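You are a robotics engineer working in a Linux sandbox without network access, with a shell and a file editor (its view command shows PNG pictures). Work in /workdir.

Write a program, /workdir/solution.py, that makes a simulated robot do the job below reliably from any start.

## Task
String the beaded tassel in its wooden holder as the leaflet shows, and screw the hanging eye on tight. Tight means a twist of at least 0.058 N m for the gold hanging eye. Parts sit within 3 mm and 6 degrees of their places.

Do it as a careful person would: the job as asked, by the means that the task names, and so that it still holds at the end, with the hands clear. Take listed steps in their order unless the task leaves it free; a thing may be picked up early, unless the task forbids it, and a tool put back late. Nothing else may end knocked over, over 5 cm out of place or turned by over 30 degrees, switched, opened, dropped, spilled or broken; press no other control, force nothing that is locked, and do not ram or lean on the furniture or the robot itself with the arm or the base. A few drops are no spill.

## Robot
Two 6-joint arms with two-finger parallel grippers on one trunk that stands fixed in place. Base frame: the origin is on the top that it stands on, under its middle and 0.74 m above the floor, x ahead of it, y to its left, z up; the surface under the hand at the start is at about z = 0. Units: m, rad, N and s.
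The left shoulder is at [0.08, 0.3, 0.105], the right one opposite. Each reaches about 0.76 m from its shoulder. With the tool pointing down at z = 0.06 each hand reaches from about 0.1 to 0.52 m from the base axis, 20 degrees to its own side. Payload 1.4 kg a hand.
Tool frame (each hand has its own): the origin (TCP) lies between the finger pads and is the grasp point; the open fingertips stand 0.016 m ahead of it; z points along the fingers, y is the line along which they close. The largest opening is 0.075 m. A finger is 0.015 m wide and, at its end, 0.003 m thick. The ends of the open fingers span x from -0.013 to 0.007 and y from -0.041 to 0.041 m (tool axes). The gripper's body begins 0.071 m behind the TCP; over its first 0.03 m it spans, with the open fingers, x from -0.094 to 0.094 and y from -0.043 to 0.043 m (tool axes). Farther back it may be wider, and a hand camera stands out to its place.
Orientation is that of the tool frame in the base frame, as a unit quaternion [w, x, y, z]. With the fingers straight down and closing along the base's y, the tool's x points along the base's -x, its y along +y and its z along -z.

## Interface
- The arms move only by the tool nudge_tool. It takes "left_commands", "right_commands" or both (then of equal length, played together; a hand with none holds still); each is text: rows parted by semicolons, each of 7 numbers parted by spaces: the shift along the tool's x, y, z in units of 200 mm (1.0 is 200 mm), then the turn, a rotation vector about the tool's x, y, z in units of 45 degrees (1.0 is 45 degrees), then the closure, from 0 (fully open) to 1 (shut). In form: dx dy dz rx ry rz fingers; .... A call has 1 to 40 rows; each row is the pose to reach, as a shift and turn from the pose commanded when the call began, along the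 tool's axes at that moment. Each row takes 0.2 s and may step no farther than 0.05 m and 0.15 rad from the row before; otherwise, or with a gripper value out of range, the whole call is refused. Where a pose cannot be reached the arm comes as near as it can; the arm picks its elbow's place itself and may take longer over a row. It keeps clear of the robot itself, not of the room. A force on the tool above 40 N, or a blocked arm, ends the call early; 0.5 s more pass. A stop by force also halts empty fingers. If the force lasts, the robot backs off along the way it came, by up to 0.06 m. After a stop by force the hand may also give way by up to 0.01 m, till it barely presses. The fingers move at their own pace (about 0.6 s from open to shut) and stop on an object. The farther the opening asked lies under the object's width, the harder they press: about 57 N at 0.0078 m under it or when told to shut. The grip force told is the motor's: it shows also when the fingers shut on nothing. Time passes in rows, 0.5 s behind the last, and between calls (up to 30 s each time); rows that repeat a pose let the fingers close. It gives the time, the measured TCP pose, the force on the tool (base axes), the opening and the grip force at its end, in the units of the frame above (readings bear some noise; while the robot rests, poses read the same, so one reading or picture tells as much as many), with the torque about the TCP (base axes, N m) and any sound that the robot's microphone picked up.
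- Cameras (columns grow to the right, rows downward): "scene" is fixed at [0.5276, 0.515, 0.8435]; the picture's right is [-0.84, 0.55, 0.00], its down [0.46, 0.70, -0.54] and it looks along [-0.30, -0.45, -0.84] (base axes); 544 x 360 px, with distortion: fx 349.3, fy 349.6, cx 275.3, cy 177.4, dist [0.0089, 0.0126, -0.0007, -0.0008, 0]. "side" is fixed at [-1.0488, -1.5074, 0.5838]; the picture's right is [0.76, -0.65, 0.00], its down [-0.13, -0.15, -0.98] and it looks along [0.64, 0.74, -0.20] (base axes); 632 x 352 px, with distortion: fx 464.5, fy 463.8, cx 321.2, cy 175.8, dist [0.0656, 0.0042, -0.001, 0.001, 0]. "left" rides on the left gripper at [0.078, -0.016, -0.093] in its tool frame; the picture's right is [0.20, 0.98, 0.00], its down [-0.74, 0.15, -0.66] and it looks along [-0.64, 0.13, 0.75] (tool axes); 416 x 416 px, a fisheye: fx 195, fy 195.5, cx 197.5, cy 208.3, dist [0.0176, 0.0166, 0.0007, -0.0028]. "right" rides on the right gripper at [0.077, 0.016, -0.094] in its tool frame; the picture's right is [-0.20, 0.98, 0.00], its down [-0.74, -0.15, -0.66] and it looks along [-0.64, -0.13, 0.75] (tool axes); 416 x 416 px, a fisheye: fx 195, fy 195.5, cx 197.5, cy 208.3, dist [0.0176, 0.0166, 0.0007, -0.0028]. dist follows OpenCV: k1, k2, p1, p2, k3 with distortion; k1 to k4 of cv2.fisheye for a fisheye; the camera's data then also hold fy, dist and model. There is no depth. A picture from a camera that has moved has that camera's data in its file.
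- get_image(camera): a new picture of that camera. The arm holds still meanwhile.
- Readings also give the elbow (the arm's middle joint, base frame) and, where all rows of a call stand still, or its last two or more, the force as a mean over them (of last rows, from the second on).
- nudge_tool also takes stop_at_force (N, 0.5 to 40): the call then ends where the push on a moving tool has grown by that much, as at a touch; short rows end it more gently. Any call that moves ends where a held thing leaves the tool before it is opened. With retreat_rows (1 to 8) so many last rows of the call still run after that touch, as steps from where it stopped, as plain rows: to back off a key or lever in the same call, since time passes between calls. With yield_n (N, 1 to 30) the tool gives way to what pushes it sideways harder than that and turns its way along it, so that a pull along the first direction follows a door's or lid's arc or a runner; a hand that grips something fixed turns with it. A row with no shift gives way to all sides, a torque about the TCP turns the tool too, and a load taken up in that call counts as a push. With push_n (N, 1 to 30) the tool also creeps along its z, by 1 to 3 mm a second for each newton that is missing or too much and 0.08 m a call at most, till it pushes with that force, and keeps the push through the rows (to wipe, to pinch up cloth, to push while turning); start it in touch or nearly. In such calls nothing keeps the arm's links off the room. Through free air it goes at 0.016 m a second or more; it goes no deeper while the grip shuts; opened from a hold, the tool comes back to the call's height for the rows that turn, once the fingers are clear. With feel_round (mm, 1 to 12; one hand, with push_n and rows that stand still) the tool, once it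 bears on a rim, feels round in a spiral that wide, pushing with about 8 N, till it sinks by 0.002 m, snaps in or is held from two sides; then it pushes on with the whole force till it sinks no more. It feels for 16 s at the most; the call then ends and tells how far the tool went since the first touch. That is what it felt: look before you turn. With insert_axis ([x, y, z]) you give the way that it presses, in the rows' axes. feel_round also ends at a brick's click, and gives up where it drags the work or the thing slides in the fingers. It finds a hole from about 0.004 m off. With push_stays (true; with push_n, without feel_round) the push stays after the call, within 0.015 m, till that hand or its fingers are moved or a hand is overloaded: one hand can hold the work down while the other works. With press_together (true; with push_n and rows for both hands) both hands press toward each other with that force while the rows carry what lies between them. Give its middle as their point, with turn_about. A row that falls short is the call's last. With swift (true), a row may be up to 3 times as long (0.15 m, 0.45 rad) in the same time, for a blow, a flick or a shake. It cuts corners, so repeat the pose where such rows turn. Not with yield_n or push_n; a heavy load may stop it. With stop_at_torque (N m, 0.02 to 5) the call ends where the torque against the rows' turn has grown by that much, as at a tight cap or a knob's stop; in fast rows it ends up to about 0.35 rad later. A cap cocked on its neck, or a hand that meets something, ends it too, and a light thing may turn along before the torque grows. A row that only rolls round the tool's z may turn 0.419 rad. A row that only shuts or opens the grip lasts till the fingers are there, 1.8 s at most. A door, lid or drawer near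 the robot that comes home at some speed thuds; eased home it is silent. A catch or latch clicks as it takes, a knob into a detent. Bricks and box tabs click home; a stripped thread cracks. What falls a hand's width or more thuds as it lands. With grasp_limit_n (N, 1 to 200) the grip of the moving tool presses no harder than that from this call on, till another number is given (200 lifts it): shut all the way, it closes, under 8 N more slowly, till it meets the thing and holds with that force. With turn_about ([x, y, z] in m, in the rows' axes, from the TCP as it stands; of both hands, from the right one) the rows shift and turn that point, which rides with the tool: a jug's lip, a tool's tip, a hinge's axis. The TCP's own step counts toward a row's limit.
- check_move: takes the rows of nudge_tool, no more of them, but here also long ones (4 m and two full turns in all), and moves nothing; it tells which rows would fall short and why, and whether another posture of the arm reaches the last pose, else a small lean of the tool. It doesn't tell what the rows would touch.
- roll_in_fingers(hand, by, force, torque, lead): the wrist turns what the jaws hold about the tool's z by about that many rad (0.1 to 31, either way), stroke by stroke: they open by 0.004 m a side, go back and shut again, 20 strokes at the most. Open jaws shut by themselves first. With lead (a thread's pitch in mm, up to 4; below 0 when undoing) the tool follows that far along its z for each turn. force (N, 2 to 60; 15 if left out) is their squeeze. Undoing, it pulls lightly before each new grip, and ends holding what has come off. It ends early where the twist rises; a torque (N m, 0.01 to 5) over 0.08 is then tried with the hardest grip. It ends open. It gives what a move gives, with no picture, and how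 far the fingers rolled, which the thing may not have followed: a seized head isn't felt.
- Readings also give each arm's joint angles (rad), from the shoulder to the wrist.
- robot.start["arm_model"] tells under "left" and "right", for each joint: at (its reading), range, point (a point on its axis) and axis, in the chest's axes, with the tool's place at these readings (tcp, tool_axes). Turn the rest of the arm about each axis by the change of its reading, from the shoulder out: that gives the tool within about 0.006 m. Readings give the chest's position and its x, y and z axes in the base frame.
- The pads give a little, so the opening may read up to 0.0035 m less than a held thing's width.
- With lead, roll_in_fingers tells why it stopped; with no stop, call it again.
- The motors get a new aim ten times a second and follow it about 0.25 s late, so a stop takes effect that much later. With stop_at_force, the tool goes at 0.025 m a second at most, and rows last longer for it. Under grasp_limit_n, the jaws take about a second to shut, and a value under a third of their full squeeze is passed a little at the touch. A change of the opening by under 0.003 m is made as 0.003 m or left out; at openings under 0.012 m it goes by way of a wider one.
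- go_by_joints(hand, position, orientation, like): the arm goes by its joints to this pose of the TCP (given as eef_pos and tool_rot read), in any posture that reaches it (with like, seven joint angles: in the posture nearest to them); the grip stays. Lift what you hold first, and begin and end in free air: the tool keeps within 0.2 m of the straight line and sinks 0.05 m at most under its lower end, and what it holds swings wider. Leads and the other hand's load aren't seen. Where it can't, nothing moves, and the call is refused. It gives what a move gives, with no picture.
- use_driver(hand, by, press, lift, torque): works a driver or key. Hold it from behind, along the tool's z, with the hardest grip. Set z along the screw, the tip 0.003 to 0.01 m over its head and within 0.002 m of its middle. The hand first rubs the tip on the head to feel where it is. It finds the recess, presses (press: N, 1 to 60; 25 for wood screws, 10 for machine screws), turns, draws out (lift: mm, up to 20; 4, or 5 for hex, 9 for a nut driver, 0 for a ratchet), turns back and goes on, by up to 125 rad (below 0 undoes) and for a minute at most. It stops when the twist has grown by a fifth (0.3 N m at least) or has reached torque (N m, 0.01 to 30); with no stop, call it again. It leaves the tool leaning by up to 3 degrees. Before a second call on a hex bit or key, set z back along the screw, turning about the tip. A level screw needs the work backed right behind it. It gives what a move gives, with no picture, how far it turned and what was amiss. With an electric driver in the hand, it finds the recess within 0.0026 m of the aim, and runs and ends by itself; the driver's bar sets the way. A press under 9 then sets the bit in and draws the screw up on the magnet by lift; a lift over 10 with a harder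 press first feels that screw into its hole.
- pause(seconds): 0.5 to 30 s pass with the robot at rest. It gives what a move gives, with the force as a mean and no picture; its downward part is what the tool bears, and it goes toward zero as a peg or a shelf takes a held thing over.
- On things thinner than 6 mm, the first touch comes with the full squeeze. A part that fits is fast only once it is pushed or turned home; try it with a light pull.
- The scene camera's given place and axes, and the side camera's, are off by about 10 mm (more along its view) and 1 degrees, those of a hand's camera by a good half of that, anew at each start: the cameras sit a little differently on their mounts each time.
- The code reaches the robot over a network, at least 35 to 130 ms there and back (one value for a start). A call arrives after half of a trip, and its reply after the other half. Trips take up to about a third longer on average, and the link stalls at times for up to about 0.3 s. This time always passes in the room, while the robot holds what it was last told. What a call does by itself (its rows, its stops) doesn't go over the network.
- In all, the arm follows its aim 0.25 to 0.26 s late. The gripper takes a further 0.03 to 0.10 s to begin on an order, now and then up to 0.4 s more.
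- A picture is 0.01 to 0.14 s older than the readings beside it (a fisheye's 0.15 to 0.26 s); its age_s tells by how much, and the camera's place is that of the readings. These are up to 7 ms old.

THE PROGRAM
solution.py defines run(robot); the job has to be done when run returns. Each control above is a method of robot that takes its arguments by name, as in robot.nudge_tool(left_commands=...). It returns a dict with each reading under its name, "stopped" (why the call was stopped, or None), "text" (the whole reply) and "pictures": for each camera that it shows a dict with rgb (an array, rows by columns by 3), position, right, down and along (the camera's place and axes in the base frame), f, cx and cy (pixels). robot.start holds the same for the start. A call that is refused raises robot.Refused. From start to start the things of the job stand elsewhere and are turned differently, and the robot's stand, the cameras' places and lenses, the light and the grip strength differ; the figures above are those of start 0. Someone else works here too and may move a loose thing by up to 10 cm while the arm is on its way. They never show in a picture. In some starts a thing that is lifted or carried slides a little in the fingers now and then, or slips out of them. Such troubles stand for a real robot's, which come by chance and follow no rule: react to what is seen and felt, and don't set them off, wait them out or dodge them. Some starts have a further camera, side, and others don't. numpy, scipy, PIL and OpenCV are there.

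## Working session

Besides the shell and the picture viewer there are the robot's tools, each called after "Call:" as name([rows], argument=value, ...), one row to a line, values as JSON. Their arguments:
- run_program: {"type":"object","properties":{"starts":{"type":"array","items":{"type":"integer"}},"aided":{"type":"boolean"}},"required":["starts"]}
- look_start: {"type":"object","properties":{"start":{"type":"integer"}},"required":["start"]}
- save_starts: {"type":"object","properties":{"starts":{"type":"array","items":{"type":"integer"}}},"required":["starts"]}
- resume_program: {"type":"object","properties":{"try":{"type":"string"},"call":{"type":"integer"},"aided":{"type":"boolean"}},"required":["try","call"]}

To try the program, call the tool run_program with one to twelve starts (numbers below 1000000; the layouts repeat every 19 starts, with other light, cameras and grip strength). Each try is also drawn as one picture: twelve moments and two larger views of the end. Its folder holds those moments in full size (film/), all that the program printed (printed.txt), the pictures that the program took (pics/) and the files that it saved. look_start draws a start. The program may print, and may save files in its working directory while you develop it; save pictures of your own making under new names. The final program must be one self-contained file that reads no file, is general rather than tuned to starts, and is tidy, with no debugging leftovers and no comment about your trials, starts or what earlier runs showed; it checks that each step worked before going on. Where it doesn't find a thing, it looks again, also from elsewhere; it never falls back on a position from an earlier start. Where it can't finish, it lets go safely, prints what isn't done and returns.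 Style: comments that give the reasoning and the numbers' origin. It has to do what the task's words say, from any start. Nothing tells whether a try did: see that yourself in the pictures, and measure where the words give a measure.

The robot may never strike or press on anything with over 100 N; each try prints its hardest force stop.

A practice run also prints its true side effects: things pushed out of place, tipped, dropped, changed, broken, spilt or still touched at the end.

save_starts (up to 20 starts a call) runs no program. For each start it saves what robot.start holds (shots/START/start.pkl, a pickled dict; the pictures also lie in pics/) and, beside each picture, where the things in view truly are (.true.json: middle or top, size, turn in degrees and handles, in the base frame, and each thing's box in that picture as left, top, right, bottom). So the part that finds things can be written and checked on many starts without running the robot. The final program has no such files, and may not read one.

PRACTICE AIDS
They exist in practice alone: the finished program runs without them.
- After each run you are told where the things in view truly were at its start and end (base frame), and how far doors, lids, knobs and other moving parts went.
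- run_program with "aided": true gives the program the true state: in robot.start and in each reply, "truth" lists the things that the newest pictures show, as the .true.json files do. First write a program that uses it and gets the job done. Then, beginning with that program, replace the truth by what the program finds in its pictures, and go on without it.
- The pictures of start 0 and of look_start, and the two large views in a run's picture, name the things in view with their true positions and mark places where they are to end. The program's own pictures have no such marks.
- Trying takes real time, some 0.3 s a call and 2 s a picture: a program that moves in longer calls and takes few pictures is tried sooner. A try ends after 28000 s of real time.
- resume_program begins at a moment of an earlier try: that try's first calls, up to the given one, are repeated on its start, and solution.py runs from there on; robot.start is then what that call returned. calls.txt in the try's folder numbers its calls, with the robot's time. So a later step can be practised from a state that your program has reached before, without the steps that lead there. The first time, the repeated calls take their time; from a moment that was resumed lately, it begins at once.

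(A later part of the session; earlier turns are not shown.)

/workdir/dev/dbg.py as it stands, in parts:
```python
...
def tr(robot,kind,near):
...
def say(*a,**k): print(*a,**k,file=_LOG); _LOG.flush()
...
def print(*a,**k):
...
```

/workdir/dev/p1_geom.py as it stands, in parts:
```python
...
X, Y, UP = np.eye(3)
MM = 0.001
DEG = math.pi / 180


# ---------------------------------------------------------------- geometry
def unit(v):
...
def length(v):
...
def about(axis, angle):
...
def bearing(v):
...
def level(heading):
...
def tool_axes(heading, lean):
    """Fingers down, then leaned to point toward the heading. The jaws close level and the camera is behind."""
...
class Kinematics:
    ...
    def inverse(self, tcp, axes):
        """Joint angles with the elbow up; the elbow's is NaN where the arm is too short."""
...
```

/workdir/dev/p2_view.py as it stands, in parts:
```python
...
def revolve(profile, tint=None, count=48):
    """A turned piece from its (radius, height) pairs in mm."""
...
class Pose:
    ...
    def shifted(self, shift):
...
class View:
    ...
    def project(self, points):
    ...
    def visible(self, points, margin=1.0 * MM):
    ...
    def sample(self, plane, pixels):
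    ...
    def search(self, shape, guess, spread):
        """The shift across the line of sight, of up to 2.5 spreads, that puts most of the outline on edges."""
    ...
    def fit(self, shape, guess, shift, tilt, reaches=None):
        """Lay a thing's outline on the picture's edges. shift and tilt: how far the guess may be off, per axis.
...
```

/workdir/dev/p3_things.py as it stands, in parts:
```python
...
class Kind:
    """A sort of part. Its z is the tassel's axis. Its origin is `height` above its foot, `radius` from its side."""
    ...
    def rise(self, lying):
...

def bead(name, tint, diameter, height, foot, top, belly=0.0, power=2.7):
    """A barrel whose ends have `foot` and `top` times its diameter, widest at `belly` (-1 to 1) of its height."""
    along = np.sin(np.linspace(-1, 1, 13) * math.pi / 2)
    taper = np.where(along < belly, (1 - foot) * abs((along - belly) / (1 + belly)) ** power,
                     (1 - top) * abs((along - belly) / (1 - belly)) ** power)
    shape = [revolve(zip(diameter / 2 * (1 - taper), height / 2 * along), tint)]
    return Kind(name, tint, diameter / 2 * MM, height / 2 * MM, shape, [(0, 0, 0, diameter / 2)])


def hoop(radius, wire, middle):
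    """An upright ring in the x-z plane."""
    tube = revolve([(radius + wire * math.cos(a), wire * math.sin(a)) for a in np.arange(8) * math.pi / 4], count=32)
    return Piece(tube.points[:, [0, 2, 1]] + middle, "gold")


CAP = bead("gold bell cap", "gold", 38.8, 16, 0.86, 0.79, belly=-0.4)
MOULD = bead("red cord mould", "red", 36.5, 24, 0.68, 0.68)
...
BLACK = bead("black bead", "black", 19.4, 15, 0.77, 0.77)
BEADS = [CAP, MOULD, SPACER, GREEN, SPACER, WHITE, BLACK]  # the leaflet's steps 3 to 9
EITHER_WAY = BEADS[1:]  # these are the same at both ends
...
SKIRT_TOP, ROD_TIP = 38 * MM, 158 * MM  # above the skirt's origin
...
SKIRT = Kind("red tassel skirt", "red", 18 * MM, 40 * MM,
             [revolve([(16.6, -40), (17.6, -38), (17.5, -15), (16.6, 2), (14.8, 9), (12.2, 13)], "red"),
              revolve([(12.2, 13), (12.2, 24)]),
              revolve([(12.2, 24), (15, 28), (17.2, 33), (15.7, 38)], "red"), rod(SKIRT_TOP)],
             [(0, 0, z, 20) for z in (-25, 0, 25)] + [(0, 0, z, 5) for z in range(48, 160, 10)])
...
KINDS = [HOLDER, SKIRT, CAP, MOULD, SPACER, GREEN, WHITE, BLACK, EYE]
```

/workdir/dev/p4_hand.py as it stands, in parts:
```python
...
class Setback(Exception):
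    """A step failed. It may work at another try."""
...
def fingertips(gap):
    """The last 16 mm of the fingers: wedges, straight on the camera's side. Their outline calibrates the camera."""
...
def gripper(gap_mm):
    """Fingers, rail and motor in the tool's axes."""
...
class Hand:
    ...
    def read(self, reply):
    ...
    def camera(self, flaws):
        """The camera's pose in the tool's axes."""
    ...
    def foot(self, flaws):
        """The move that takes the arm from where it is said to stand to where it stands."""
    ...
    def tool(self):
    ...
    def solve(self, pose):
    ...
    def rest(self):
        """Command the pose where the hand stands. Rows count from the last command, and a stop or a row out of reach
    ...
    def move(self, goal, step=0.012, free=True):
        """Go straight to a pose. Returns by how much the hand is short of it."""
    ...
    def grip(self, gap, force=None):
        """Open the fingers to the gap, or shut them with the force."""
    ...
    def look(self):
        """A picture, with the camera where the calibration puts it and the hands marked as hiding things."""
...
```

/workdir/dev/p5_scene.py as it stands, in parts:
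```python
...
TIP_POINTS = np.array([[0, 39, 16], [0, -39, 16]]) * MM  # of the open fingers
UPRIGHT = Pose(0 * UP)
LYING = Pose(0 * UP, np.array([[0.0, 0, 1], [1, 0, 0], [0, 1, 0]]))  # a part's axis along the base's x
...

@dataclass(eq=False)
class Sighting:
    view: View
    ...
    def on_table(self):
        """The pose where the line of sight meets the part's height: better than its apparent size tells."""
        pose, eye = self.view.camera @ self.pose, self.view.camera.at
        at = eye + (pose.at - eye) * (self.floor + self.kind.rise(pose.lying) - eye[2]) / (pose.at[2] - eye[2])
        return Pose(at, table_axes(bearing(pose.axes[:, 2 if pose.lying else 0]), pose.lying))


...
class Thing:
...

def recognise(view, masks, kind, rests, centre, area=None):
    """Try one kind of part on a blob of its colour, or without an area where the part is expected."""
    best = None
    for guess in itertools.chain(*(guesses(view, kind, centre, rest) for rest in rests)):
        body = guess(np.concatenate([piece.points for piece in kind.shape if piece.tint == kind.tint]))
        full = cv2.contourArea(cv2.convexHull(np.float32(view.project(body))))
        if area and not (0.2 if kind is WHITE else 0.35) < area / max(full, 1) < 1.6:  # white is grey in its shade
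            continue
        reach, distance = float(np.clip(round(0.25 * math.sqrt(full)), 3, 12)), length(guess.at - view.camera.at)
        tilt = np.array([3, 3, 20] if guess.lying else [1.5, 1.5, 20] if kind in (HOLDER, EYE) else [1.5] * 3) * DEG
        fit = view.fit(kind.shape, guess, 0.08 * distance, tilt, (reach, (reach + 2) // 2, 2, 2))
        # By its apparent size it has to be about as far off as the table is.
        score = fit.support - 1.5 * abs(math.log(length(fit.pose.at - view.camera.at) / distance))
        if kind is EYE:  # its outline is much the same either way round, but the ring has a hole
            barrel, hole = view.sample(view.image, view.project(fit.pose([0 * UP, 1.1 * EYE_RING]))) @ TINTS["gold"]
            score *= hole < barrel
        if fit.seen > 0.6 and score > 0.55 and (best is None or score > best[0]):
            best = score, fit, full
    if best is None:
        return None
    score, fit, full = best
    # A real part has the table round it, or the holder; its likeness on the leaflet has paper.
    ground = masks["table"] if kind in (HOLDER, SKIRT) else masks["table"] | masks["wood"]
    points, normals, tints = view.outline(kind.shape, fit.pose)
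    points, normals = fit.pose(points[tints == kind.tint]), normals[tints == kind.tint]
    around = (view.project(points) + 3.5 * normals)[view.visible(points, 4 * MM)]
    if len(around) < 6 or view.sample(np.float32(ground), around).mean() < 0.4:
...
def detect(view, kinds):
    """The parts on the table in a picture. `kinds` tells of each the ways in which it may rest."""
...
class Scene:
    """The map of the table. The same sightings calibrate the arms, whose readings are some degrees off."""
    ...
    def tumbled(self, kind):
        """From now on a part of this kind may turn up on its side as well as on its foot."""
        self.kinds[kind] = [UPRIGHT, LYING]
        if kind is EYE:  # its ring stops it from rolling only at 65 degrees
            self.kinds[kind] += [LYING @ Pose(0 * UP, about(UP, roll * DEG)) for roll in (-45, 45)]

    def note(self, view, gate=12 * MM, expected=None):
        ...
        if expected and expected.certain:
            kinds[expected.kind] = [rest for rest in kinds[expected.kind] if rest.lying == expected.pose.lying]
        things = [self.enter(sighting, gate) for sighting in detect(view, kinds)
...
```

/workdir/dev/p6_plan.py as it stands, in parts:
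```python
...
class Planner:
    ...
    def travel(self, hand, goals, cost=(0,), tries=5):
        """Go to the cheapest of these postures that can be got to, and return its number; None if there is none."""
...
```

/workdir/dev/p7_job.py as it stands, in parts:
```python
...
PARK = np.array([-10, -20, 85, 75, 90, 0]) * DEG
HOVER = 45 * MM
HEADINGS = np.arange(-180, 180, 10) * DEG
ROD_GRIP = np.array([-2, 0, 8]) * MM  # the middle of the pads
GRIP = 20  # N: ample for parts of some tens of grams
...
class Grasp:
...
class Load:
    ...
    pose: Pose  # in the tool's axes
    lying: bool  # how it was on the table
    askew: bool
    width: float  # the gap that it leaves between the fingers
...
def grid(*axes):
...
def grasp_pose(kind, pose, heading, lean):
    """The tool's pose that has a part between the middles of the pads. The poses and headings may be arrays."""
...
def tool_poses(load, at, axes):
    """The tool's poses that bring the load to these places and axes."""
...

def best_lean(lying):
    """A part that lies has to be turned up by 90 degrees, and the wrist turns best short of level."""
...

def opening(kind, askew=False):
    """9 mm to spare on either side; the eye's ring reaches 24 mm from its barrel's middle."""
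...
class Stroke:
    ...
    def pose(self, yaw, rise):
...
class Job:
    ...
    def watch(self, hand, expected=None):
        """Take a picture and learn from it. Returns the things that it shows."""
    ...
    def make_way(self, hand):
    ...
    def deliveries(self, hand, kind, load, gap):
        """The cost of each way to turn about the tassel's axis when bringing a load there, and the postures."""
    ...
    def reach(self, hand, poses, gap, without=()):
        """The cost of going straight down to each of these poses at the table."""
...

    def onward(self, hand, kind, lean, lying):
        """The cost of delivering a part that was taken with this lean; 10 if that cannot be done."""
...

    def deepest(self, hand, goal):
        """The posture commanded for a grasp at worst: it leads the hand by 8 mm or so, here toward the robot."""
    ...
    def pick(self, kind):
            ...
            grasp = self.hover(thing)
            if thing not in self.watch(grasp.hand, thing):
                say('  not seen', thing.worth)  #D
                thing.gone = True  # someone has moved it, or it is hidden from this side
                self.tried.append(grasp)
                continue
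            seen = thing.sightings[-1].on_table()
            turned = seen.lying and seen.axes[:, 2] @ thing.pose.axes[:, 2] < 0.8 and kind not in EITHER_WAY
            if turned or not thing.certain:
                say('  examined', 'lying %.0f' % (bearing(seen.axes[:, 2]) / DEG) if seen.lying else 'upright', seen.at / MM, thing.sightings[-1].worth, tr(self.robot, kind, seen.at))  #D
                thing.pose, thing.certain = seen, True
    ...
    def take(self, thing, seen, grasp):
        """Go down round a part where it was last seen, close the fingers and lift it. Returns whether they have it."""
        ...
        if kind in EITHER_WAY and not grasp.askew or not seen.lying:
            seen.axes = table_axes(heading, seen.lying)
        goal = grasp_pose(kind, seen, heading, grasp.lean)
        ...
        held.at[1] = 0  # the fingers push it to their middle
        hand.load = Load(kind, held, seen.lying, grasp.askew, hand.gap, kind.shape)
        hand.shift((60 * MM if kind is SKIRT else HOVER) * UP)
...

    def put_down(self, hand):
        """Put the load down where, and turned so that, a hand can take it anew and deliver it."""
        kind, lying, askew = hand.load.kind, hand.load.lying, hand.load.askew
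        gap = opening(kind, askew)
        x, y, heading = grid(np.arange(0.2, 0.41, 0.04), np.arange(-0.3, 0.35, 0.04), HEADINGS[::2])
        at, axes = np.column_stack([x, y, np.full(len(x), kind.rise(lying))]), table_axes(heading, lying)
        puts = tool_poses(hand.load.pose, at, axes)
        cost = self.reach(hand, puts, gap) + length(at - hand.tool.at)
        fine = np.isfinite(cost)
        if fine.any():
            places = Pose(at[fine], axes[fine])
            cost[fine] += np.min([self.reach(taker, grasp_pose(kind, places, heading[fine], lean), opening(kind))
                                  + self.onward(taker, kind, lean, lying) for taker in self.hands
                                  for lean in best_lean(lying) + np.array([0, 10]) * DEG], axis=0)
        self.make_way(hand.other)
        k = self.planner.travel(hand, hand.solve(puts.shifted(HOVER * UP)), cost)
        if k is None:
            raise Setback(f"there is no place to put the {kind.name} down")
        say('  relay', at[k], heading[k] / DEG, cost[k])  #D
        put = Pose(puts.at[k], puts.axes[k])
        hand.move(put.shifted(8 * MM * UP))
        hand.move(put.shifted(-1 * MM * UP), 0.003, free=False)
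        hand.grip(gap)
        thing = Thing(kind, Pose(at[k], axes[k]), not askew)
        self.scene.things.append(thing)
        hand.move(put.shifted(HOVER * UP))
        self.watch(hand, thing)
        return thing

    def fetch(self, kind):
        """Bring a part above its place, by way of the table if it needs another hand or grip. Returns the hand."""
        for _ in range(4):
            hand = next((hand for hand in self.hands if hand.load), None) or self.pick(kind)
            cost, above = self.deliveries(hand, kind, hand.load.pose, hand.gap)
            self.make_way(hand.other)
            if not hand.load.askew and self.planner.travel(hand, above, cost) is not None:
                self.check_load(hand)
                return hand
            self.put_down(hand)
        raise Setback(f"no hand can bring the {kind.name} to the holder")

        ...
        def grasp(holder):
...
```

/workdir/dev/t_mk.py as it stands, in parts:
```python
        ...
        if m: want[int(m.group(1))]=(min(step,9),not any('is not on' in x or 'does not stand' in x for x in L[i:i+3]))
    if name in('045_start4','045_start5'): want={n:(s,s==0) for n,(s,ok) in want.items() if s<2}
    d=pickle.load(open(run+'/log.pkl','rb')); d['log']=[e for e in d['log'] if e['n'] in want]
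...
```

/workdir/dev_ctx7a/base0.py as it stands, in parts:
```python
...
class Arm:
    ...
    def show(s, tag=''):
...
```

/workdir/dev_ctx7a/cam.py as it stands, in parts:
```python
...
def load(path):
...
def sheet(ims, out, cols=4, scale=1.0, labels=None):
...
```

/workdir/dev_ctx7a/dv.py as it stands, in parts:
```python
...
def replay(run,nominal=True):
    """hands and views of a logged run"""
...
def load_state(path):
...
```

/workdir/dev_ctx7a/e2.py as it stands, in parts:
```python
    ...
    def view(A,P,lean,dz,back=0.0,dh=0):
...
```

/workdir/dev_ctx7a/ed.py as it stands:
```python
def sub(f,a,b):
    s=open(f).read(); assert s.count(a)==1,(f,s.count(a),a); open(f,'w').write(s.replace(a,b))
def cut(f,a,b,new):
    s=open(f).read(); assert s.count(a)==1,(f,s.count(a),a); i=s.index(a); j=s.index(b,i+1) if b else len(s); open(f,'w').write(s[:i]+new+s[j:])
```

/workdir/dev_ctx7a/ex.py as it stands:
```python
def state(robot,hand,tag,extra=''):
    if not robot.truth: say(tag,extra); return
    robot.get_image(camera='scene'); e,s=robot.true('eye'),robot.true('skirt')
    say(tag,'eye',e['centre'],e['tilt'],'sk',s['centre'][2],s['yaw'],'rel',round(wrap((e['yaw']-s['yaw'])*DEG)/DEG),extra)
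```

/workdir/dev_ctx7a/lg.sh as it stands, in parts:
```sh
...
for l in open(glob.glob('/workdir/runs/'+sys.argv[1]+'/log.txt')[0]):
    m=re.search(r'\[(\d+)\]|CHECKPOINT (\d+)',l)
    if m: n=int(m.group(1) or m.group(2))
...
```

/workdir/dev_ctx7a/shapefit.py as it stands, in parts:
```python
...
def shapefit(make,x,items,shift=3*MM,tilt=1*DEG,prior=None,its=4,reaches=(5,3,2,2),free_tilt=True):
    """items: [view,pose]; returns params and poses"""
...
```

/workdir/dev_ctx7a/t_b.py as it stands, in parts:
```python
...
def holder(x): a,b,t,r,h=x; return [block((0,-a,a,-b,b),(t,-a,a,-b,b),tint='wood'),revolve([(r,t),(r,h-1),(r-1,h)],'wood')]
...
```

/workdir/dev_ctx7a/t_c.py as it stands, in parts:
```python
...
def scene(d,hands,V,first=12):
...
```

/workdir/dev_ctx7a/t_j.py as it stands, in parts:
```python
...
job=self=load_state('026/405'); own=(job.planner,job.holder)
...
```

View /workdir/v/a.png

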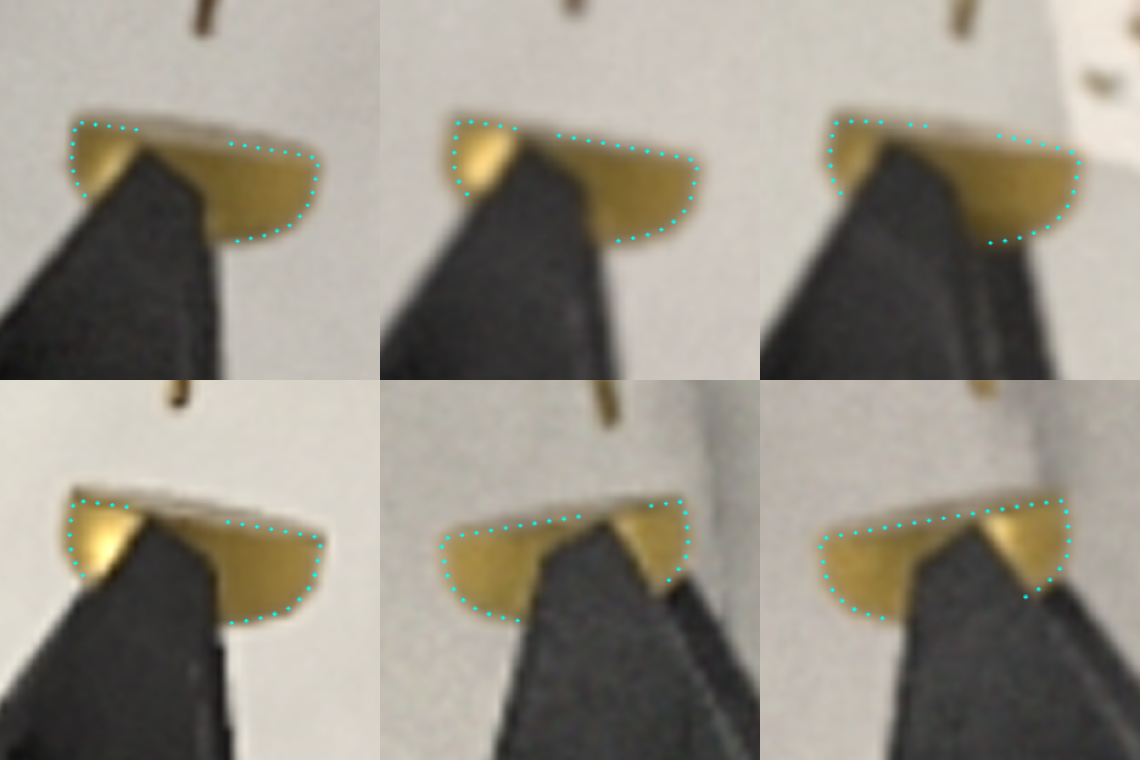

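```bash
cd /workdir/dev; cat > t_x.py <<'E'
from shapefit import *
import re
items=[]
INV=np.diag([1.,-1,-1])
def make(x):
    R,top,p=x; s=np.sin(np.linspace(0,1,9)*math.pi/2)
    return [revolve(zip(R*(1-(1-top)*s**p),16*s-8),'gold')]
x0=[19.7,0.45,4]
for run,c,lo,hi,ax in (('045_start6',[.147,.073,.008],89,140,INV),('045_start5',[.478,.06,.008],84,500,INV),('045_start4',[.426,.015,.008],113,500,INV),('045_start0',[.243,-.168,.008],100,116,np.eye(3)),('045_start9',[.385,-.122,.008],94,142,np.eye(3)),('045_start4',[.254,.146,.008],0,86,np.eye(3)),('045_start7',[.315,-.356,.008],0,76,np.eye(3)),('045_start5',[.371,-.137,.008],0,75,np.eye(3))):
    d,H,V=replay(run,False); c=np.array(c)
    got=[v for v in V if lo<=v.n<hi and v.visible(c[None],15*MM)[0]]
    for v in sorted(got,key=lambda v:length(c-v.camera.at))[:4]:
        f=v.fit(make(x0),Pose(c,ax),8*MM,0.5*DEG)
        if f.support>0.6 and length(c-v.camera.at)<0.27: items.append((v,f.pose))
for run in ('045_start0','045_start3','045_start7','045_start9','045_start8','045_start1'):
    d,H,V=replay(run,False); V={v.n:v for v in V}
    L=open(f'/workdir/runs/{run}/log.txt').read()
    ns=[int(m.group(1)) for m in re.finditer(r'inspect \[(\d+)\] . gold_bell',L)]; n1=ns[0]
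    cp=[int(m.group(1)) for m in re.finditer(r'CHECKPOINT (\d+)',L)]; sk=load_state(f'{run}/{cp[3]}').skirt
    for n in ns[:2]:
        v=V[n]; f=v.fit(make(x0),sk.shifted((SKIRT_TOP+8*MM)*UP),8*MM,0.5*DEG)
        if f.support>0.6: items.append((v,f.pose))
    ms=[m for m in re.finditer(r'fingers .*?\[(\d+)\] . load \S+ \[(.*?)\]',L) if n1-30<int(m.group(1))<n1]
    for m in ms[:1]:
        v=V[int(m.group(1))]; own,(tool,pieces)=v.blockers; v.blockers=[own]
        gap=v.e['ogap']; tool=v.fit(fingertips(gap),tool,3.5*MM,1*DEG).pose; v.blockers.append((tool,pieces))
        p=Pose(tool(np.array(m.group(2).split(),float)*MM))
        items.append((v,v.fit(make(x0),p,4*MM,0.5*DEG).pose))
print(len(items))
x,poses=shapefit(make,x0,items,prior=[0.3,0.3,1.5],tilt=0.7*DEG,shift=4*MM)
ims=[]
for (v,_),p in list(zip(items,poses)):
    h=int(6/length(p.at-v.camera.at)); f=v.fit(make(x),p,3*MM,1*DEG,(3,2,2)); g=v.fit(make(x),p@Pose(0*UP,INV),6*MM,1*DEG,(4,3,2,2))
    print(v.n,'%.2f flipped %.2f elev %.0f'%(f.support,g.support,math.asin(unit(v.camera.at-p.at)[2])/DEG),p.axes[2,2].round())
    im=show(v,[(make(x),p),p([[0,0,8*MM*np.sign(p.axes[2,2])]])],half=h,scale=6); ims.append(cv2.resize(im,(250,250),interpolation=cv2.INTER_AREA))
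sheet(ims[:24],'/workdir/v/a.png',6)
E
PYTHONPATH=.:$PYTHONPATH python3 t_x.py
```

```text
38
  x [19.65  0.34  4.52] +- [0.06 0.02 0.1 ] mad px 0.12
130 0.94 flipped 0.81 elev 64 -1.0
121 1.00 flipped 0.99 elev 73 -1.0
139 1.00 flipped 0.94 elev 71 -1.0
331 0.86 flipped 0.84 elev 45 -1.0
376 0.87 flipped 0.75 elev 42 -1.0
255 0.89 flipped 0.84 elev 43 -1.0
495 0.98 flipped 0.85 elev 40 -1.0
115 1.00 flipped 0.21 elev 40 1.0
109 1.00 flipped 1.00 elev 74 1.0
141 1.00 flipped 0.20 elev 45 1.0
135 1.00 flipped 1.00 elev 75 1.0
85 1.00 flipped 0.21 elev 40 1.0
78 1.00 flipped 0.18 elev 40 1.0
72 1.00 flipped 0.25 elev 41 1.0
60 1.00 flipped 0.14 elev 41 1.0
75 1.00 flipped 0.22 elev 47 1.0
74 1.00 flipped 0.23 elev 44 1.0
60 1.00 flipped 0.65 elev 21 1.0
53 1.00 flipped 0.65 elev 21 1.0
57 1.00 flipped 0.60 elev 21 1.0
147 0.98 flipped 0.80 elev 27 1.0
148 0.66 flipped 0.25 elev 43 1.0
134 0.90 flipped 0.48 elev -8 1.0
133 0.90 flipped 0.71 elev 27 1.0
134 0.74 flipped 0.24 elev 43 1.0
116 0.96 flipped 0.47 elev -7 1.0
103 0.93 flipped 0.74 elev 26 1.0
104 0.82 flipped 0.81 elev 48 1.0
92 0.86 flipped 0.52 elev -8 1.0
174 0.93 flipped 0.77 elev 26 1.0
175 0.72 flipped 0.28 elev 46 1.0
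158 0.93 flipped 0.47 elev -7 1.0
160 0.82 flipped 0.80 elev 46 1.0
161 0.93 flipped 0.74 elev 26 1.0
144 0.86 flipped 0.43 elev -6 1.0
146 0.80 flipped 0.84 elev 42 1.0
147 0.91 flipped 0.63 elev 27 1.0
127 0.88 flipped 0.38 elev -7 1.0
```

View /workdir/v/a.png

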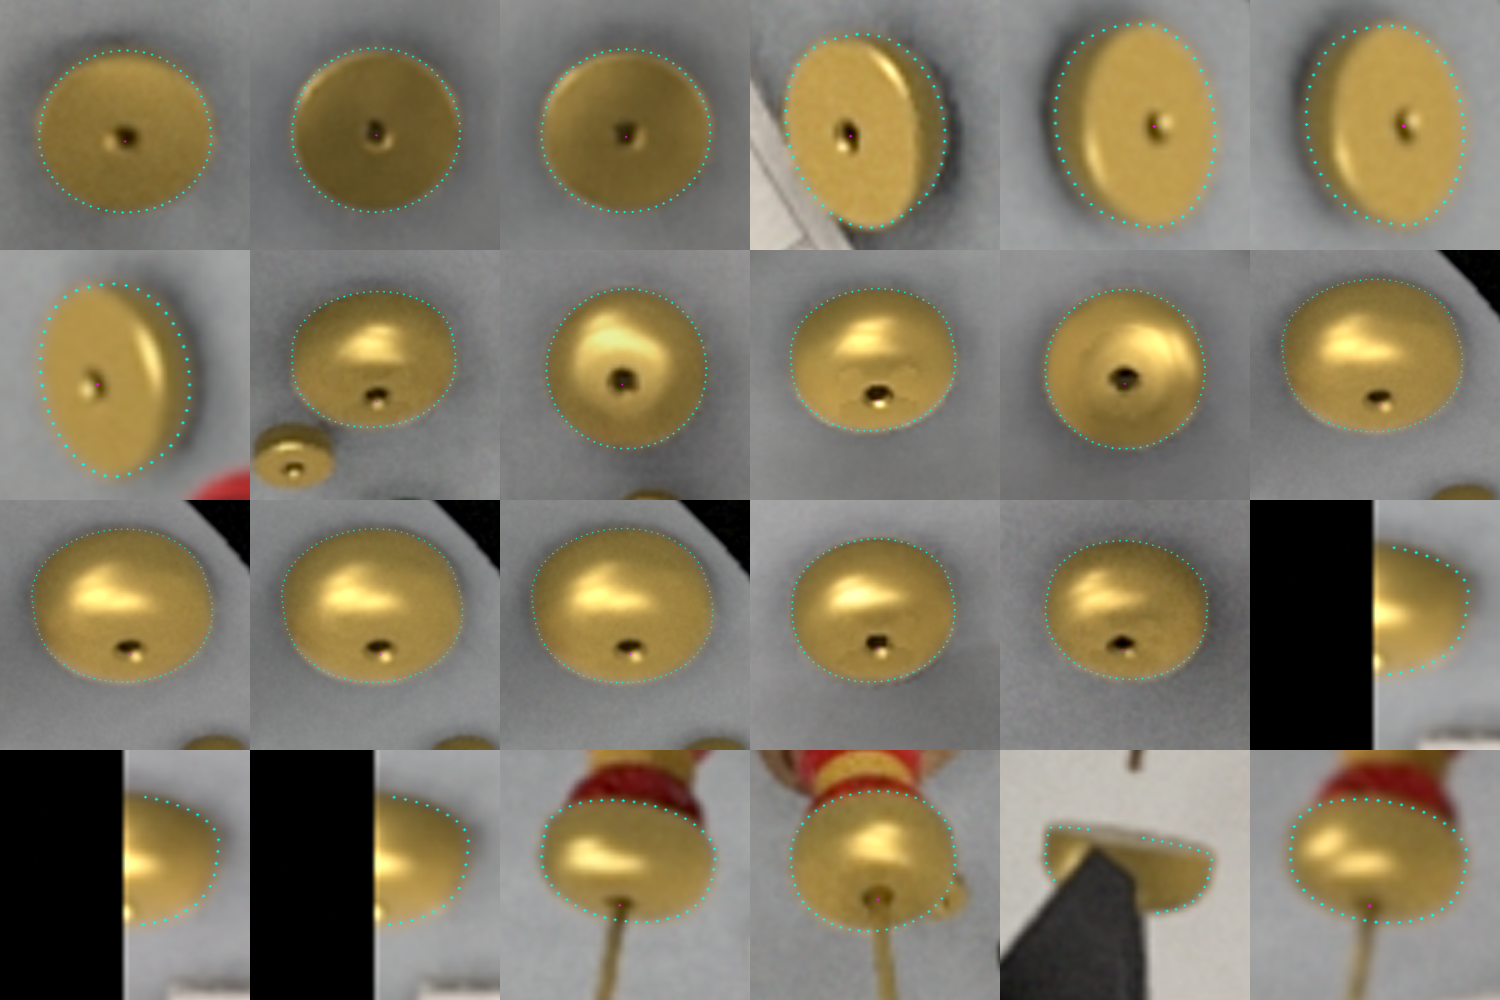

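```bash
cd /workdir; cp -r dev dev_ctx8a; cd dev; cat > /tmp/e.py <<'E'
from ed import *
f='p3_things.py'
cut(f,'def bead(','def hoop(','''def bead(name, tint, diameter, height, end, power=2.7, widest=0):
    """A barrel that narrows to `end` times its diameter. It is `widest` at its middle (0) or at its foot (-1)."""
    along = np.sin(np.linspace(-1, 1, 13) * math.pi / 2)
    taper = (1 - end) * abs((along - widest) / (1 - widest)) ** power
    shape = [revolve(zip(diameter / 2 * (1 - taper), height / 2 * along), tint)]
    return Kind(name, tint, diameter / 2 * MM, height / 2 * MM, shape, [(0, 0, 0, diameter / 2)])


''')
cut(f,'CAP = bead(','BEADS = [','''CAP = bead("gold bell cap", "gold", 39.3, 16, 0.34, power=4.5, widest=-1)
MOULD = bead("red cord mould", "red", 36.5, 24, 0.68)
SPACER = bead("gold spacer ring", "gold", 23.3, 9, 0.88, power=8)
GREEN = bead("green bead", "green", 28.2, 21, 0.71)
WHITE = bead("white bead", "white", 23.2, 18, 0.75)
BLACK = bead("black bead", "black", 19.4, 15, 0.77)
''')
f='p5_scene.py'
cut(f,'UPRIGHT = Pose(0 * UP)','@dataclass(eq=False)\nclass Sighting','''# The ways in which a part may rest; one that lies has its axis along the base's x.
UPRIGHT, INVERTED = Pose(0 * UP), Pose(0 * UP, about(X, math.pi))
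LYING = Pose(0 * UP, np.array([[0.0, 0, 1], [1, 0, 0], [0, 1, 0]]))


def resting(pose):
    return LYING if pose.lying else UPRIGHT if pose.axes[2, 2] > 0 else INVERTED


def table_axes(heading, rest):
    return about(UP, heading) @ rest.axes


''')
sub(f,"table_axes(bearing(pose.axes[:, 2 if pose.lying else 0]), pose.lying))","table_axes(bearing(pose.axes[:, 2 if pose.lying else 0]), resting(pose)))")
sub(f,"self.kinds[kind] = [UPRIGHT, LYING]\n","self.kinds[kind] = [UPRIGHT, INVERTED if kind is CAP else LYING]  # the cap rolls off its rim\n")
sub(f,'"""From now on a part of this kind may turn up on its side as well as on its foot."""','"""From now on a part of this kind may turn up in any way that it can rest."""')
sub(f,"if rest.lying == expected.pose.lying]","if resting(rest) is resting(expected.pose)]")
sub(f,'def recognise(','''def bore_shows(view, kind, pose):
    """1 if a bead's dark bore is where this pose puts it, -1 if it is not, and 0 if neither end faces the camera."""
    facing = pose.axes[:, 2] @ unit(view.camera.at - pose.at)
    spots = pose(np.sign(facing) * kind.height * UP + np.vstack([0 * UP, 5.5 * MM * level(np.arange(8) * 45 * DEG)]))
    bore, *face = view.sample(view.image, view.project(spots)).mean(-1)
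    LOG.append((facing, 1 - bore / np.median(face)))  #T
    return np.clip((0.85 - bore / np.median(face)) / 0.1, -1, 1) * (abs(facing) > 0.55 and view.visible(spots[:1])[0])


def recognise(''')
sub(f,'''        if fit.seen > 0.6 and score > 0.55 and (best is None or score > best[0]):
            best = score, fit, full
    if best is None:
        return None
    score, fit, full = best
''','''        if fit.seen > 0.6 and score > 0.55:
            # A bead's outline is much the same however it rests, but its bore tells. That of the black one is not seen.
            fits.append((score + 0.2 * (kind in BEADS[:-1] and bore_shows(view, kind, fit.pose)), score, fit, full))
    if not fits:
        return None
    _, score, fit, full = max(fits, key=lambda entry: entry[0])
''')
sub(f,'''    best = None
    for guess in itertools''','''    fits = []
    for guess in itertools''')
E
PYTHONPATH=.:$PYTHONPATH python3 /tmp/e.py; cat > t_rest.py <<'E'
from dv import *
import re,ast
S=[]
for run in ['044_start0']+['045_start%d'%k for k in range(10) if k!=2]:
    d,H,V=replay(run,False); L=open(f'/workdir/runs/{run}/log.txt').read()
    for m in re.finditer(r'TESTDROP (.*?) f .*?TESTLAND (\[.*?\]) holder.*?at \[(\d+)\]',L,re.S):
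        kind=next(k for k in KINDS if k.name==m.group(1)); lo=int(m.group(3))
        if kind not in BEADS: continue
        nx=re.search(r'load \[(\d+)\]',L[m.end():]); hi=int(nx.group(1))-1 if nx else 10**5
        T=ast.literal_eval(m.group(2))
        if run[-1]=='6' and kind is CAP: T=[([.147,.073,.008],180)]
        if run[-1] in '45' and kind is CAP: hi=500
        for c,tilt in T:
            c=np.array(c)
            if c[2]>0.03: continue
            got=[v for v in V if lo<v.n<hi and v.visible(c[None],10*MM)[0] and length(c-v.camera.at)<0.4]
            for v in got[:6]:
                v.hand=None; v.e=None; S.append((run,kind.name,c,tilt,v.n,v.camera.at,v.camera.axes,{k:getattr(v,k) for k in('focal','middle','fisheye','terms','size')},np.float16(v.image),[(p.at,p.axes,round(abs(g[0].points[0,1])*2e3)) for p,g in v.blockers]))
pickle.dump(S,open('rest.pkl','wb')); print(len(S))
E
PYTHONPATH=.:$PYTHONPATH python3 t_rest.py
cat > t_rest2.py <<'E'
from dv import *
LOG=[]
S=pickle.load(open('rest.pkl','rb')); ims=[]; good=0; none=0
for run,name,c,tilt,n,at,axes,attrs,image,bl in S:
    v=object.__new__(View); v.__dict__.update(attrs); v.camera=Pose(at,axes); v.image=np.float32(image); v.blockers=[(Pose(a,b),gripper(g)) for a,b,g in bl]
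    kind=next(k for k in KINDS if k.name==name); sc=Scene([]); sc.tumbled(kind); LOG.clear()
    F=[s for s in detect(v,{kind:sc.kinds[kind]}) if length(s.on_table().at-c)<20*MM]
    want='L' if 60<tilt<120 else 'I' if tilt>120 and kind is CAP else 'U' if tilt<20 or tilt>160 else 'T'
    if not F: none+=1; print(run[-1],n,name,tilt,'NONE d %.2f'%length(c-at)); continue
    p=v.camera@F[0].pose; r=resting(p); got='L' if r is LYING else 'U' if r is UPRIGHT else 'I'; good+=got==want
    LOG.clear(); b=bore_shows(v,kind,p)
    if got!=want or b<0 and kind is not BLACK:
        print(run[-1],n,name,tilt,want,got,'w %.2f d %.2f'%(F[0].worth,length(c-at)),'facing %.2f contrast %.2f'%LOG[0])
        h=int(6/length(p.at-at)); im=cv2.resize(show(v,[(kind.shape,p),p([[0,0,kind.height*np.sign(LOG[0][0])]])],half=h,scale=6),(250,250),interpolation=cv2.INTER_AREA); cv2.putText(im,f'{run[-1]} {n} {want} {got}',(2,14),0,0.5,(255,255,0)); ims.append(im)
print(good,none,len(S))
sheet(ims[:24],'/workdir/v/a.png',6)
E
PYTHONPATH=.:$PYTHONPATH python3 t_rest2.py
```

```text
Traceback (most recent call last):
  File "/workdir/dev/t_rest.py", line 5, in <module>
    d,H,V=replay(run,False); L=open(f'/workdir/runs/{run}/log.txt').read()
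          ~~~~~~^^^^^^^^^^^
  File "/workdir/dev/dv.py", line 31, in replay
    d=load_run(run); rb=types.SimpleNamespace(start=d['start']); H={h:Hand(rb,h) for h in('left','right')}; H['left'].other,H['right'].other=H['right'],H['left']; views=[]
  File "/workdir/dev/dv.py", line 27, in load_run
    d=pickle.load(open(sorted(glob.glob(f'/workdir/runs/{run}*/log.pkl'),key=len)[0],'rb')); return d
                       ~~~~~~~~~~~~~~~~~~~~~~~~~~~~~~~~~~~~~~~~~~~~~~~~~~~~~~~~~~^^^
IndexError: list index out of range
Traceback (most recent call last):
  File "/workdir/dev/t_rest2.py", line 3, in <module>
    S=pickle.load(open('rest.pkl','rb')); ims=[]; good=0; none=0
                  ~~~~^^^^^^^^^^^^^^^^^
FileNotFoundError: [Errno 2] No such file or directory: 'rest.pkl'
```

```bash
cd /workdir/dev; sed -i "s/\['044_start0'\]+//" t_rest.py; PYTHONPATH=.:$PYTHONPATH python3 t_rest.py && PYTHONPATH=.:$PYTHONPATH python3 t_rest2.py
```

```text
70Traceback (most recent call last):
  File "/workdir/dev/t_rest2.py", line 7, in <module>
    F=[s for s in detect(v,{kind:sc.kinds[kind]}) if length(s.on_table().at-c)<20*MM]
                  ~~~~~~^^^^^^^^^^^^^^^^^^^^^^^^^
  File "/workdir/dev/p5_scene.py", line 121, in detect
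    tries = [recognise(view, masks, kind, kinds[kind], centre, area) for kind in kinds if kind.tint == tint]
             ~~~~~~~~~^^^^^^^^^^^^^^^^^^^^^^^^^^^^^^^^^^^^^^^^^^^^^^
  File "/workdir/dev/p5_scene.py", line 99, in recognise
    fits.append((score + 0.2 * (kind in BEADS[:-1] and bore_shows(view, kind, fit.pose)), score, fit, full))
                                                       ~~~~~~~~~~^^^^^^^^^^^^^^^^^^^^^^
  File "/workdir/dev/p5_scene.py", line 77, in bore_shows
    LOG.append((facing, 1 - bore / np.median(face)))  #T
    ^^^
NameError: name 'LOG' is not defined
```

```bash
cd /workdir/dev; sed -i "s/^LOG=\[\]/import dv; LOG=dv.LOG=[]/" t_rest2.py; PYTHONPATH=.:$PYTHONPATH python3 t_rest2.py
```

```text
0 115 gold bell cap 0 U U w 0.92 d 0.15 facing 0.65 contrast -0.26
0 699 black bead 91 L U w 0.31 d 0.40 facing 0.36 contrast 0.33
1 109 gold bell cap 0 U U w 0.96 d 0.16 facing 0.65 contrast -0.02
1 199 red cord mould 49 T L w 0.64 d 0.18 facing 0.50 contrast -0.03
1 208 red cord mould 49 T L w 0.97 d 0.16 facing 0.77 contrast -0.09
4 181 gold bell cap 180 NONE d 0.34
5 159 gold bell cap 180 I I w 0.56 d 0.37 facing -0.68 contrast -0.01
7 610 white bead 86 NONE d 0.18
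8 102 gold bell cap 0 NONE d 0.32
8 560 black bead 91 L U w 0.80 d 0.18 facing 0.58 contrast 0.05
9 851 black bead 180 U L w 0.54 d 0.26 facing -0.30 contrast 0.19
62 3 70
```

View /workdir/v/a.png

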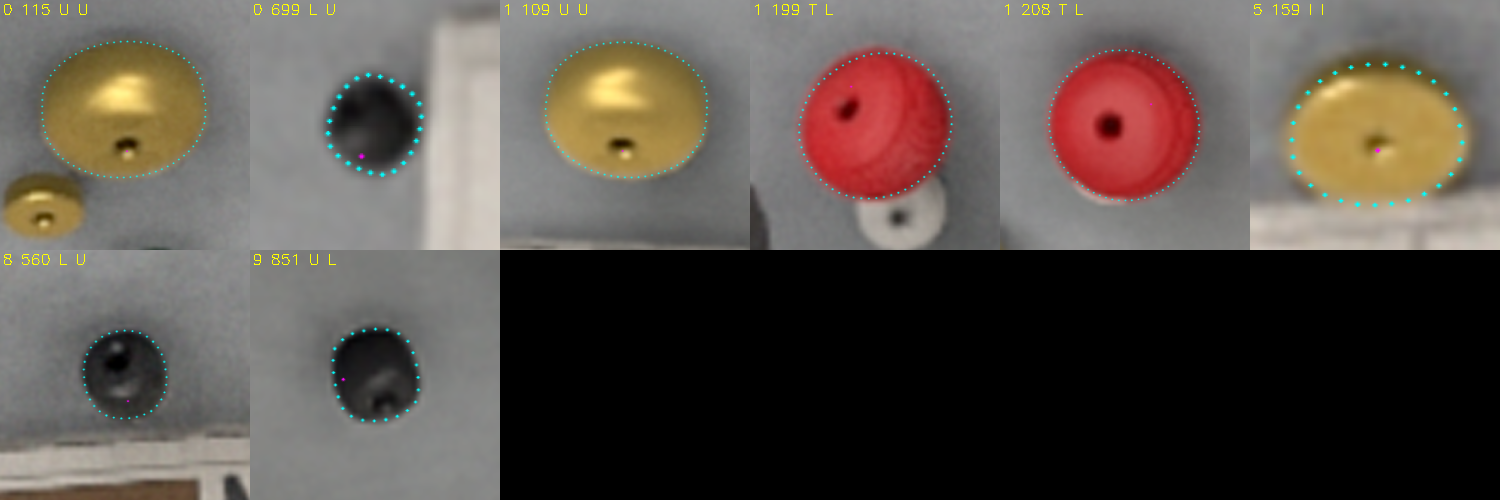

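```bash
cd /workdir/dev; cat > /tmp/e.py <<'E'
from ed import *
f='p5_scene.py'
cut(f,'def bore_shows(','def recognise(','''def bore_shows(view, kind, pose):
    """1 if a bead's dark bore is where this pose puts it, -1 if it is not, and 0 if neither end faces the camera."""
    facing = pose.axes[:, 2] @ unit(view.camera.at - pose.at)
    rings = pose(np.sign(facing) * kind.height * UP + np.multiply.outer([1.3 * MM, 5.5 * MM], level(HEADINGS[::4])))
    bore, face = view.sample(view.image, view.project(rings)).mean(-1)
    shade = bore.min() / np.median(face)  # about 0.5 in a bore, part of which may glint, and 0.95 elsewhere
    LOG.append((facing, shade))  #T
    return np.clip((0.8 - shade) / 0.1, -1, 1) * (abs(facing) > 0.45 and view.visible(rings[0]).all())


''')
sub(f,'''but its bore tells. That of the black one is not seen.''','''but its bore tells.''')
sub(f,'kind in BEADS[:-1] and','kind in BEADS and')
sub('p7_job.py','HEADINGS = np.arange(-180, 180, 10) * DEG\n','')
sub('p1_geom.py','DEG = math.pi / 180\n','DEG = math.pi / 180\nHEADINGS = np.arange(-180, 180, 10) * DEG\n')
sub('t_rest2.py',"if got!=want or b<0 and kind is not BLACK:","(good_s if got==want and abs(LOG[0][0])>0.45 else []).append(round(LOG[0][1],2))\n    if got!=want or b<0:")
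sub('t_rest2.py',"good=0;","good=0; good_s=[];")
sub('t_rest2.py',"print(good,none,len(S))","print(good,none,len(S),np.sort(good_s))")
E
PYTHONPATH=.:$PYTHONPATH python3 /tmp/e.py; PYTHONPATH=.:$PYTHONPATH python3 t_rest2.py
```

```text
1 199 red cord mould 49 T U w 0.91 d 0.18 facing 0.95 contrast 1.10
1 208 red cord mould 49 T L w 0.97 d 0.16 facing 0.77 contrast 1.03
5 156 gold bell cap 180 I I w 0.60 d 0.39 facing -0.52 contrast 0.89
5 160 gold bell cap 180 I I w 0.44 d 0.39 facing -0.51 contrast 0.85
7 610 white bead 86 NONE d 0.18
8 102 gold bell cap 0 NONE d 0.32
66 2 70 [-0.05 -0.02 -0.   -0.    0.03  0.03  0.06  0.07  0.08  0.09  0.11  0.12  0.14  0.14  0.15  0.15  0.15  0.15  0.15  0.15  0.16  0.16  0.16  0.16  0.16  0.17  0.18  0.18  0.2   0.2   0.2
  0.2   0.22  0.22  0.23  0.23  0.24  0.24  0.27  0.29  0.3   0.31  0.36  0.37  0.37  0.41  0.42  0.43  0.45  0.49  0.51  0.52  0.53  0.56  0.57  0.58  0.61  0.62  0.76  0.85  0.89]
```

```bash
cd /workdir/dev; cat > /tmp/e.py <<'E'
from ed import *
f='p5_scene.py'
sub(f,'''  # about 0.5 in a bore, part of which may glint, and 0.95 elsewhere
    LOG.append((facing, shade))  #T
    return np.clip((0.8 - shade)''','''  # under 0.6 in a bore, part of which may glint, and about 1 elsewhere
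    return np.clip((0.75 - shade)''')
f='p7_job.py'
sub(f,"    lying: bool  # how it was on the table\n","    rest: Pose  # how it was on the table\n")
cut(f,'def best_lean(','def opening(','''def best_lean(rest):
    """A part that lies has to be turned up by 90 degrees, and the wrist turns best short of level.
    An inverted one is taken with all the lean there is, which leaves the most for turning it over."""
    return (20 if rest is UPRIGHT else -10 if rest is LYING else -35) * DEG


''')
cut(f,'    def onward(','    def deepest(','''    def onward(self, hand, kind, lean, rest):
        """The cost of delivering a part that was taken with this lean; 10 if that cannot be done."""
        pose = rest.shifted(kind.rise(rest.lying) * UP)
        load = grasp_pose(kind, pose, 0.0, lean).inverse() @ pose
        return min(self.deliveries(hand, kind, load, opening(kind))[0].min(), 10)

    def grasps(self, thing):
        """Ways to take a part, the best first. From a cost of 10 on, it has to be put down and taken anew.
        Where it is not known how a bead rests, the best way is that which lets the camera look straight down."""
        found, kind, rest = [], thing.kind, resting(thing.pose)
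        known, choices = thing.certain or kind not in BEADS, [(HEADINGS, False)]
        if known and rest is LYING:
            along = bearing(thing.pose.axes[:, 2]) + np.array([0, math.pi])
            choices = [(along, False)] + [(HEADINGS, True)] * (kind is not SKIRT)
        for hand, lean, (headings, askew) in itertools.product(self.hands, np.arange(-40, 51, 5) * DEG, choices):
            cost = self.reach(hand, grasp_pose(kind, thing.pose, headings, lean), opening(kind, askew), [thing])
            if np.isinf(cost).all():
                continue
            if not known:
                cost += 4 * abs(lean + 15 * DEG)
            elif rest is INVERTED:
                cost += 10 + 6 * abs(lean - best_lean(rest))
            else:
                onward = np.full(len(cost), 20.0 if askew else self.onward(hand, kind, lean, rest))
                if rest is LYING and kind not in EITHER_WAY:
                    onward[1] = max(onward[1], 10)  # its top has to point away from the camera
                # Beyond -25 or 45 degrees only the pads' corners reach down to the part's middle.
                cost += onward + abs(lean - best_lean(rest)) + 10 * (abs(lean - 10 * DEG) > 36 * DEG)
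            found += [Grasp(cost[k], hand, thing.pose.at, headings[k], lean, askew)
                      for k in np.flatnonzero(np.isfinite(cost))]
        return sorted(found, key=lambda grasp: grasp.cost)

''')
sub(f,'''            if thing not in self.watch(grasp.hand, thing):
                say('  not seen', thing.worth)  #D
                thing.gone = True  # someone has moved it, or it is hidden from this side
                self.tried.append(grasp)
                continue
''','''            self.tried += [grasp] * thing.certain
            if thing not in self.watch(grasp.hand, thing):
                say('  not seen', thing.worth)  #D
                thing.gone = True  # someone has moved it, or it is hidden from this side
                self.tried.append(grasp)
                continue
''')
sub(f,'''            turned = seen.lying and seen.axes[:, 2] @ thing.pose.axes[:, 2] < 0.8 and kind not in EITHER_WAY
''','''            turned = seen.axes[:, 2] @ thing.pose.axes[:, 2] < 0.8 and kind not in EITHER_WAY
''')
sub(f,'''if seen.lying else 'upright', seen.at''','''if seen.lying else 'upright' if seen.axes[2, 2] > 0 else 'INVERTED', seen.at''')
sub(f,'''                continue
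            self.tried.append(grasp)
            if self.take(thing, seen, grasp):
''','''            elif self.take(thing, seen, grasp):
''')
sub(f,"seen.axes = table_axes(heading, seen.lying)","seen.axes = table_axes(heading, resting(seen))")
sub(f,"Load(kind, held, seen.lying,","Load(kind, held, resting(seen),")
cut(f,'    def put_down(','    def fetch(','''    def put_down(self, hand):
        """Put the load down where, and turned so that, a hand can take it anew and deliver it.
        An inverted cap is stood on its rim. Pinched lightly and drawn back, it then rolls over between the pads."""
        load, kind = hand.load, hand.load.kind
        roll, gap = load.rest is INVERTED, opening(kind, load.askew)
        rest = UPRIGHT if roll else load.rest
        x, y, heading = grid(np.arange(0.2, 0.41, 0.04), np.arange(-0.3, 0.35, 0.04), HEADINGS[::2])
        at, axes = np.column_stack([x, y, np.full(len(x), kind.rise(rest.lying))]), table_axes(heading, rest)
        puts = tool_poses(load.pose, at, axes)
        if roll:  # at 50 degrees the camera still clears the table
            rim = at * (1, 1, 0) + kind.radius * UP + ROLL * level(heading)
            puts = tool_poses(load.pose, rim, tool_axes(heading, 50 * DEG) @ load.pose.axes)
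        cost = self.reach(hand, puts, gap) + length(at - hand.tool.at)
        if roll:
            cost += self.reach(hand, puts.shifted(-ROLL * level(heading)), gap)
        fine = np.isfinite(cost)
        if fine.any():
            places = Pose(at[fine], axes[fine])
            cost[fine] += np.min([self.reach(taker, grasp_pose(kind, places, heading[fine], lean), opening(kind))
                                  + self.onward(taker, kind, lean, rest) for taker in self.hands
                                  for lean in best_lean(rest) + np.array([0, 10]) * DEG], axis=0)
        self.make_way(hand.other)
        k = self.planner.travel(hand, hand.solve(puts.shifted(HOVER * UP)), cost)
        if k is None:
            raise Setback(f"there is no place to put the {kind.name} down")
        say('  relay', at[k], heading[k] / DEG, cost[k])  #D
        put = Pose(puts.at[k], puts.axes[k])
        hand.move(put.shifted(8 * MM * UP))
        hand.move(put.shifted((-3 if roll else -1) * MM * UP), 0.003, free=False)
        if roll:
            hand.grip(0, 4)
            hook2(self, hand, 'down')  #D
            put = put.shifted(-ROLL * level(heading[k]))
            hand.move(put.shifted(-3 * MM * UP), 0.003, free=False)
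            hook2(self, hand, 'rolled')  #D
        hand.grip(gap)
        thing = Thing(kind, Pose(at[k], axes[k]), not (load.askew or roll))
        self.scene.things.append(thing)
        hand.move(put.shifted(HOVER * UP))
        self.watch(hand, thing)
        return thing

''')
sub(f,"            if not hand.load.askew and self.planner","            if not hand.load.askew and hand.load.rest is not INVERTED and self.planner")
sub(f,"HOVER = 45 * MM\n","HOVER = 45 * MM\nROLL = 25 * MM  # rolls the cap on its rim by 70 degrees; it needs about 35 to tip onto its foot\n")
E
PYTHONPATH=.:$PYTHONPATH python3 /tmp/e.py; cat >> ex.py <<'E'
def hook2(job,hand,tag):
    if job.robot.truth:
        job.robot.get_image(camera='scene'); hand.look(); say('   ',tag,tr(job.robot,CAP,hand.tool.at),hand.tool.at/MM,hand.force,hand.gap/MM,job.robot.last[hand.name+'_finger_force'])
E
cat e8.py; grep -n "lying" p7_job.py | cut -c1-150; grep -n "CHECKPOINT\|at \[" ../runs/045_start6/log.txt | head -5; sed -n 1,3p ../runs/045_start6/calls.txt | cut -c1-200; sed -n 86,93p ../runs/045_start6/calls.txt | cut -c1-150
```

```text
def hook(job): pass
67:    under = min(7 * MM, kind.rise(pose.lying) - 0.7 * MM)
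237:        pose = rest.shifted(kind.rise(rest.lying) * UP)
281:                say(thing.kind.name, hand.name, 'cost %.2f heading %.0f lean %.0f' % (grasp.cost, grasp.heading / DEG, grasp.lean / DEG), thing.po
306:                say('  examined', 'lying %.0f' % (bearing(seen.axes[:, 2]) / DEG) if seen.lying else 'upright' if seen.axes[2, 2] > 0 else 'INVERT
315:        if seen.lying and not grasp.askew:
317:        if kind in EITHER_WAY and not grasp.askew or not seen.lying:
371:        at, axes = np.column_stack([x, y, np.full(len(x), kind.rise(rest.lying))]), table_axes(heading, rest)
1:CHECKPOINT 0 t=0
2:CHECKPOINT 30 t=76
23:CHECKPOINT 68 t=124
31:   at [89]
49:   at [184]
1 2.2 s nudge_tool
2 4.7 s nudge_tool
3 6.9 s nudge_tool
86 145.9 s check_move
87 150.9 s nudge_tool
88 153.0 s pause
89 153.2 s get_image
90 154.0 s go_by_joints
91 155.8 s nudge_tool
92 157.3 s nudge_tool
93 157.4 s get_image
```

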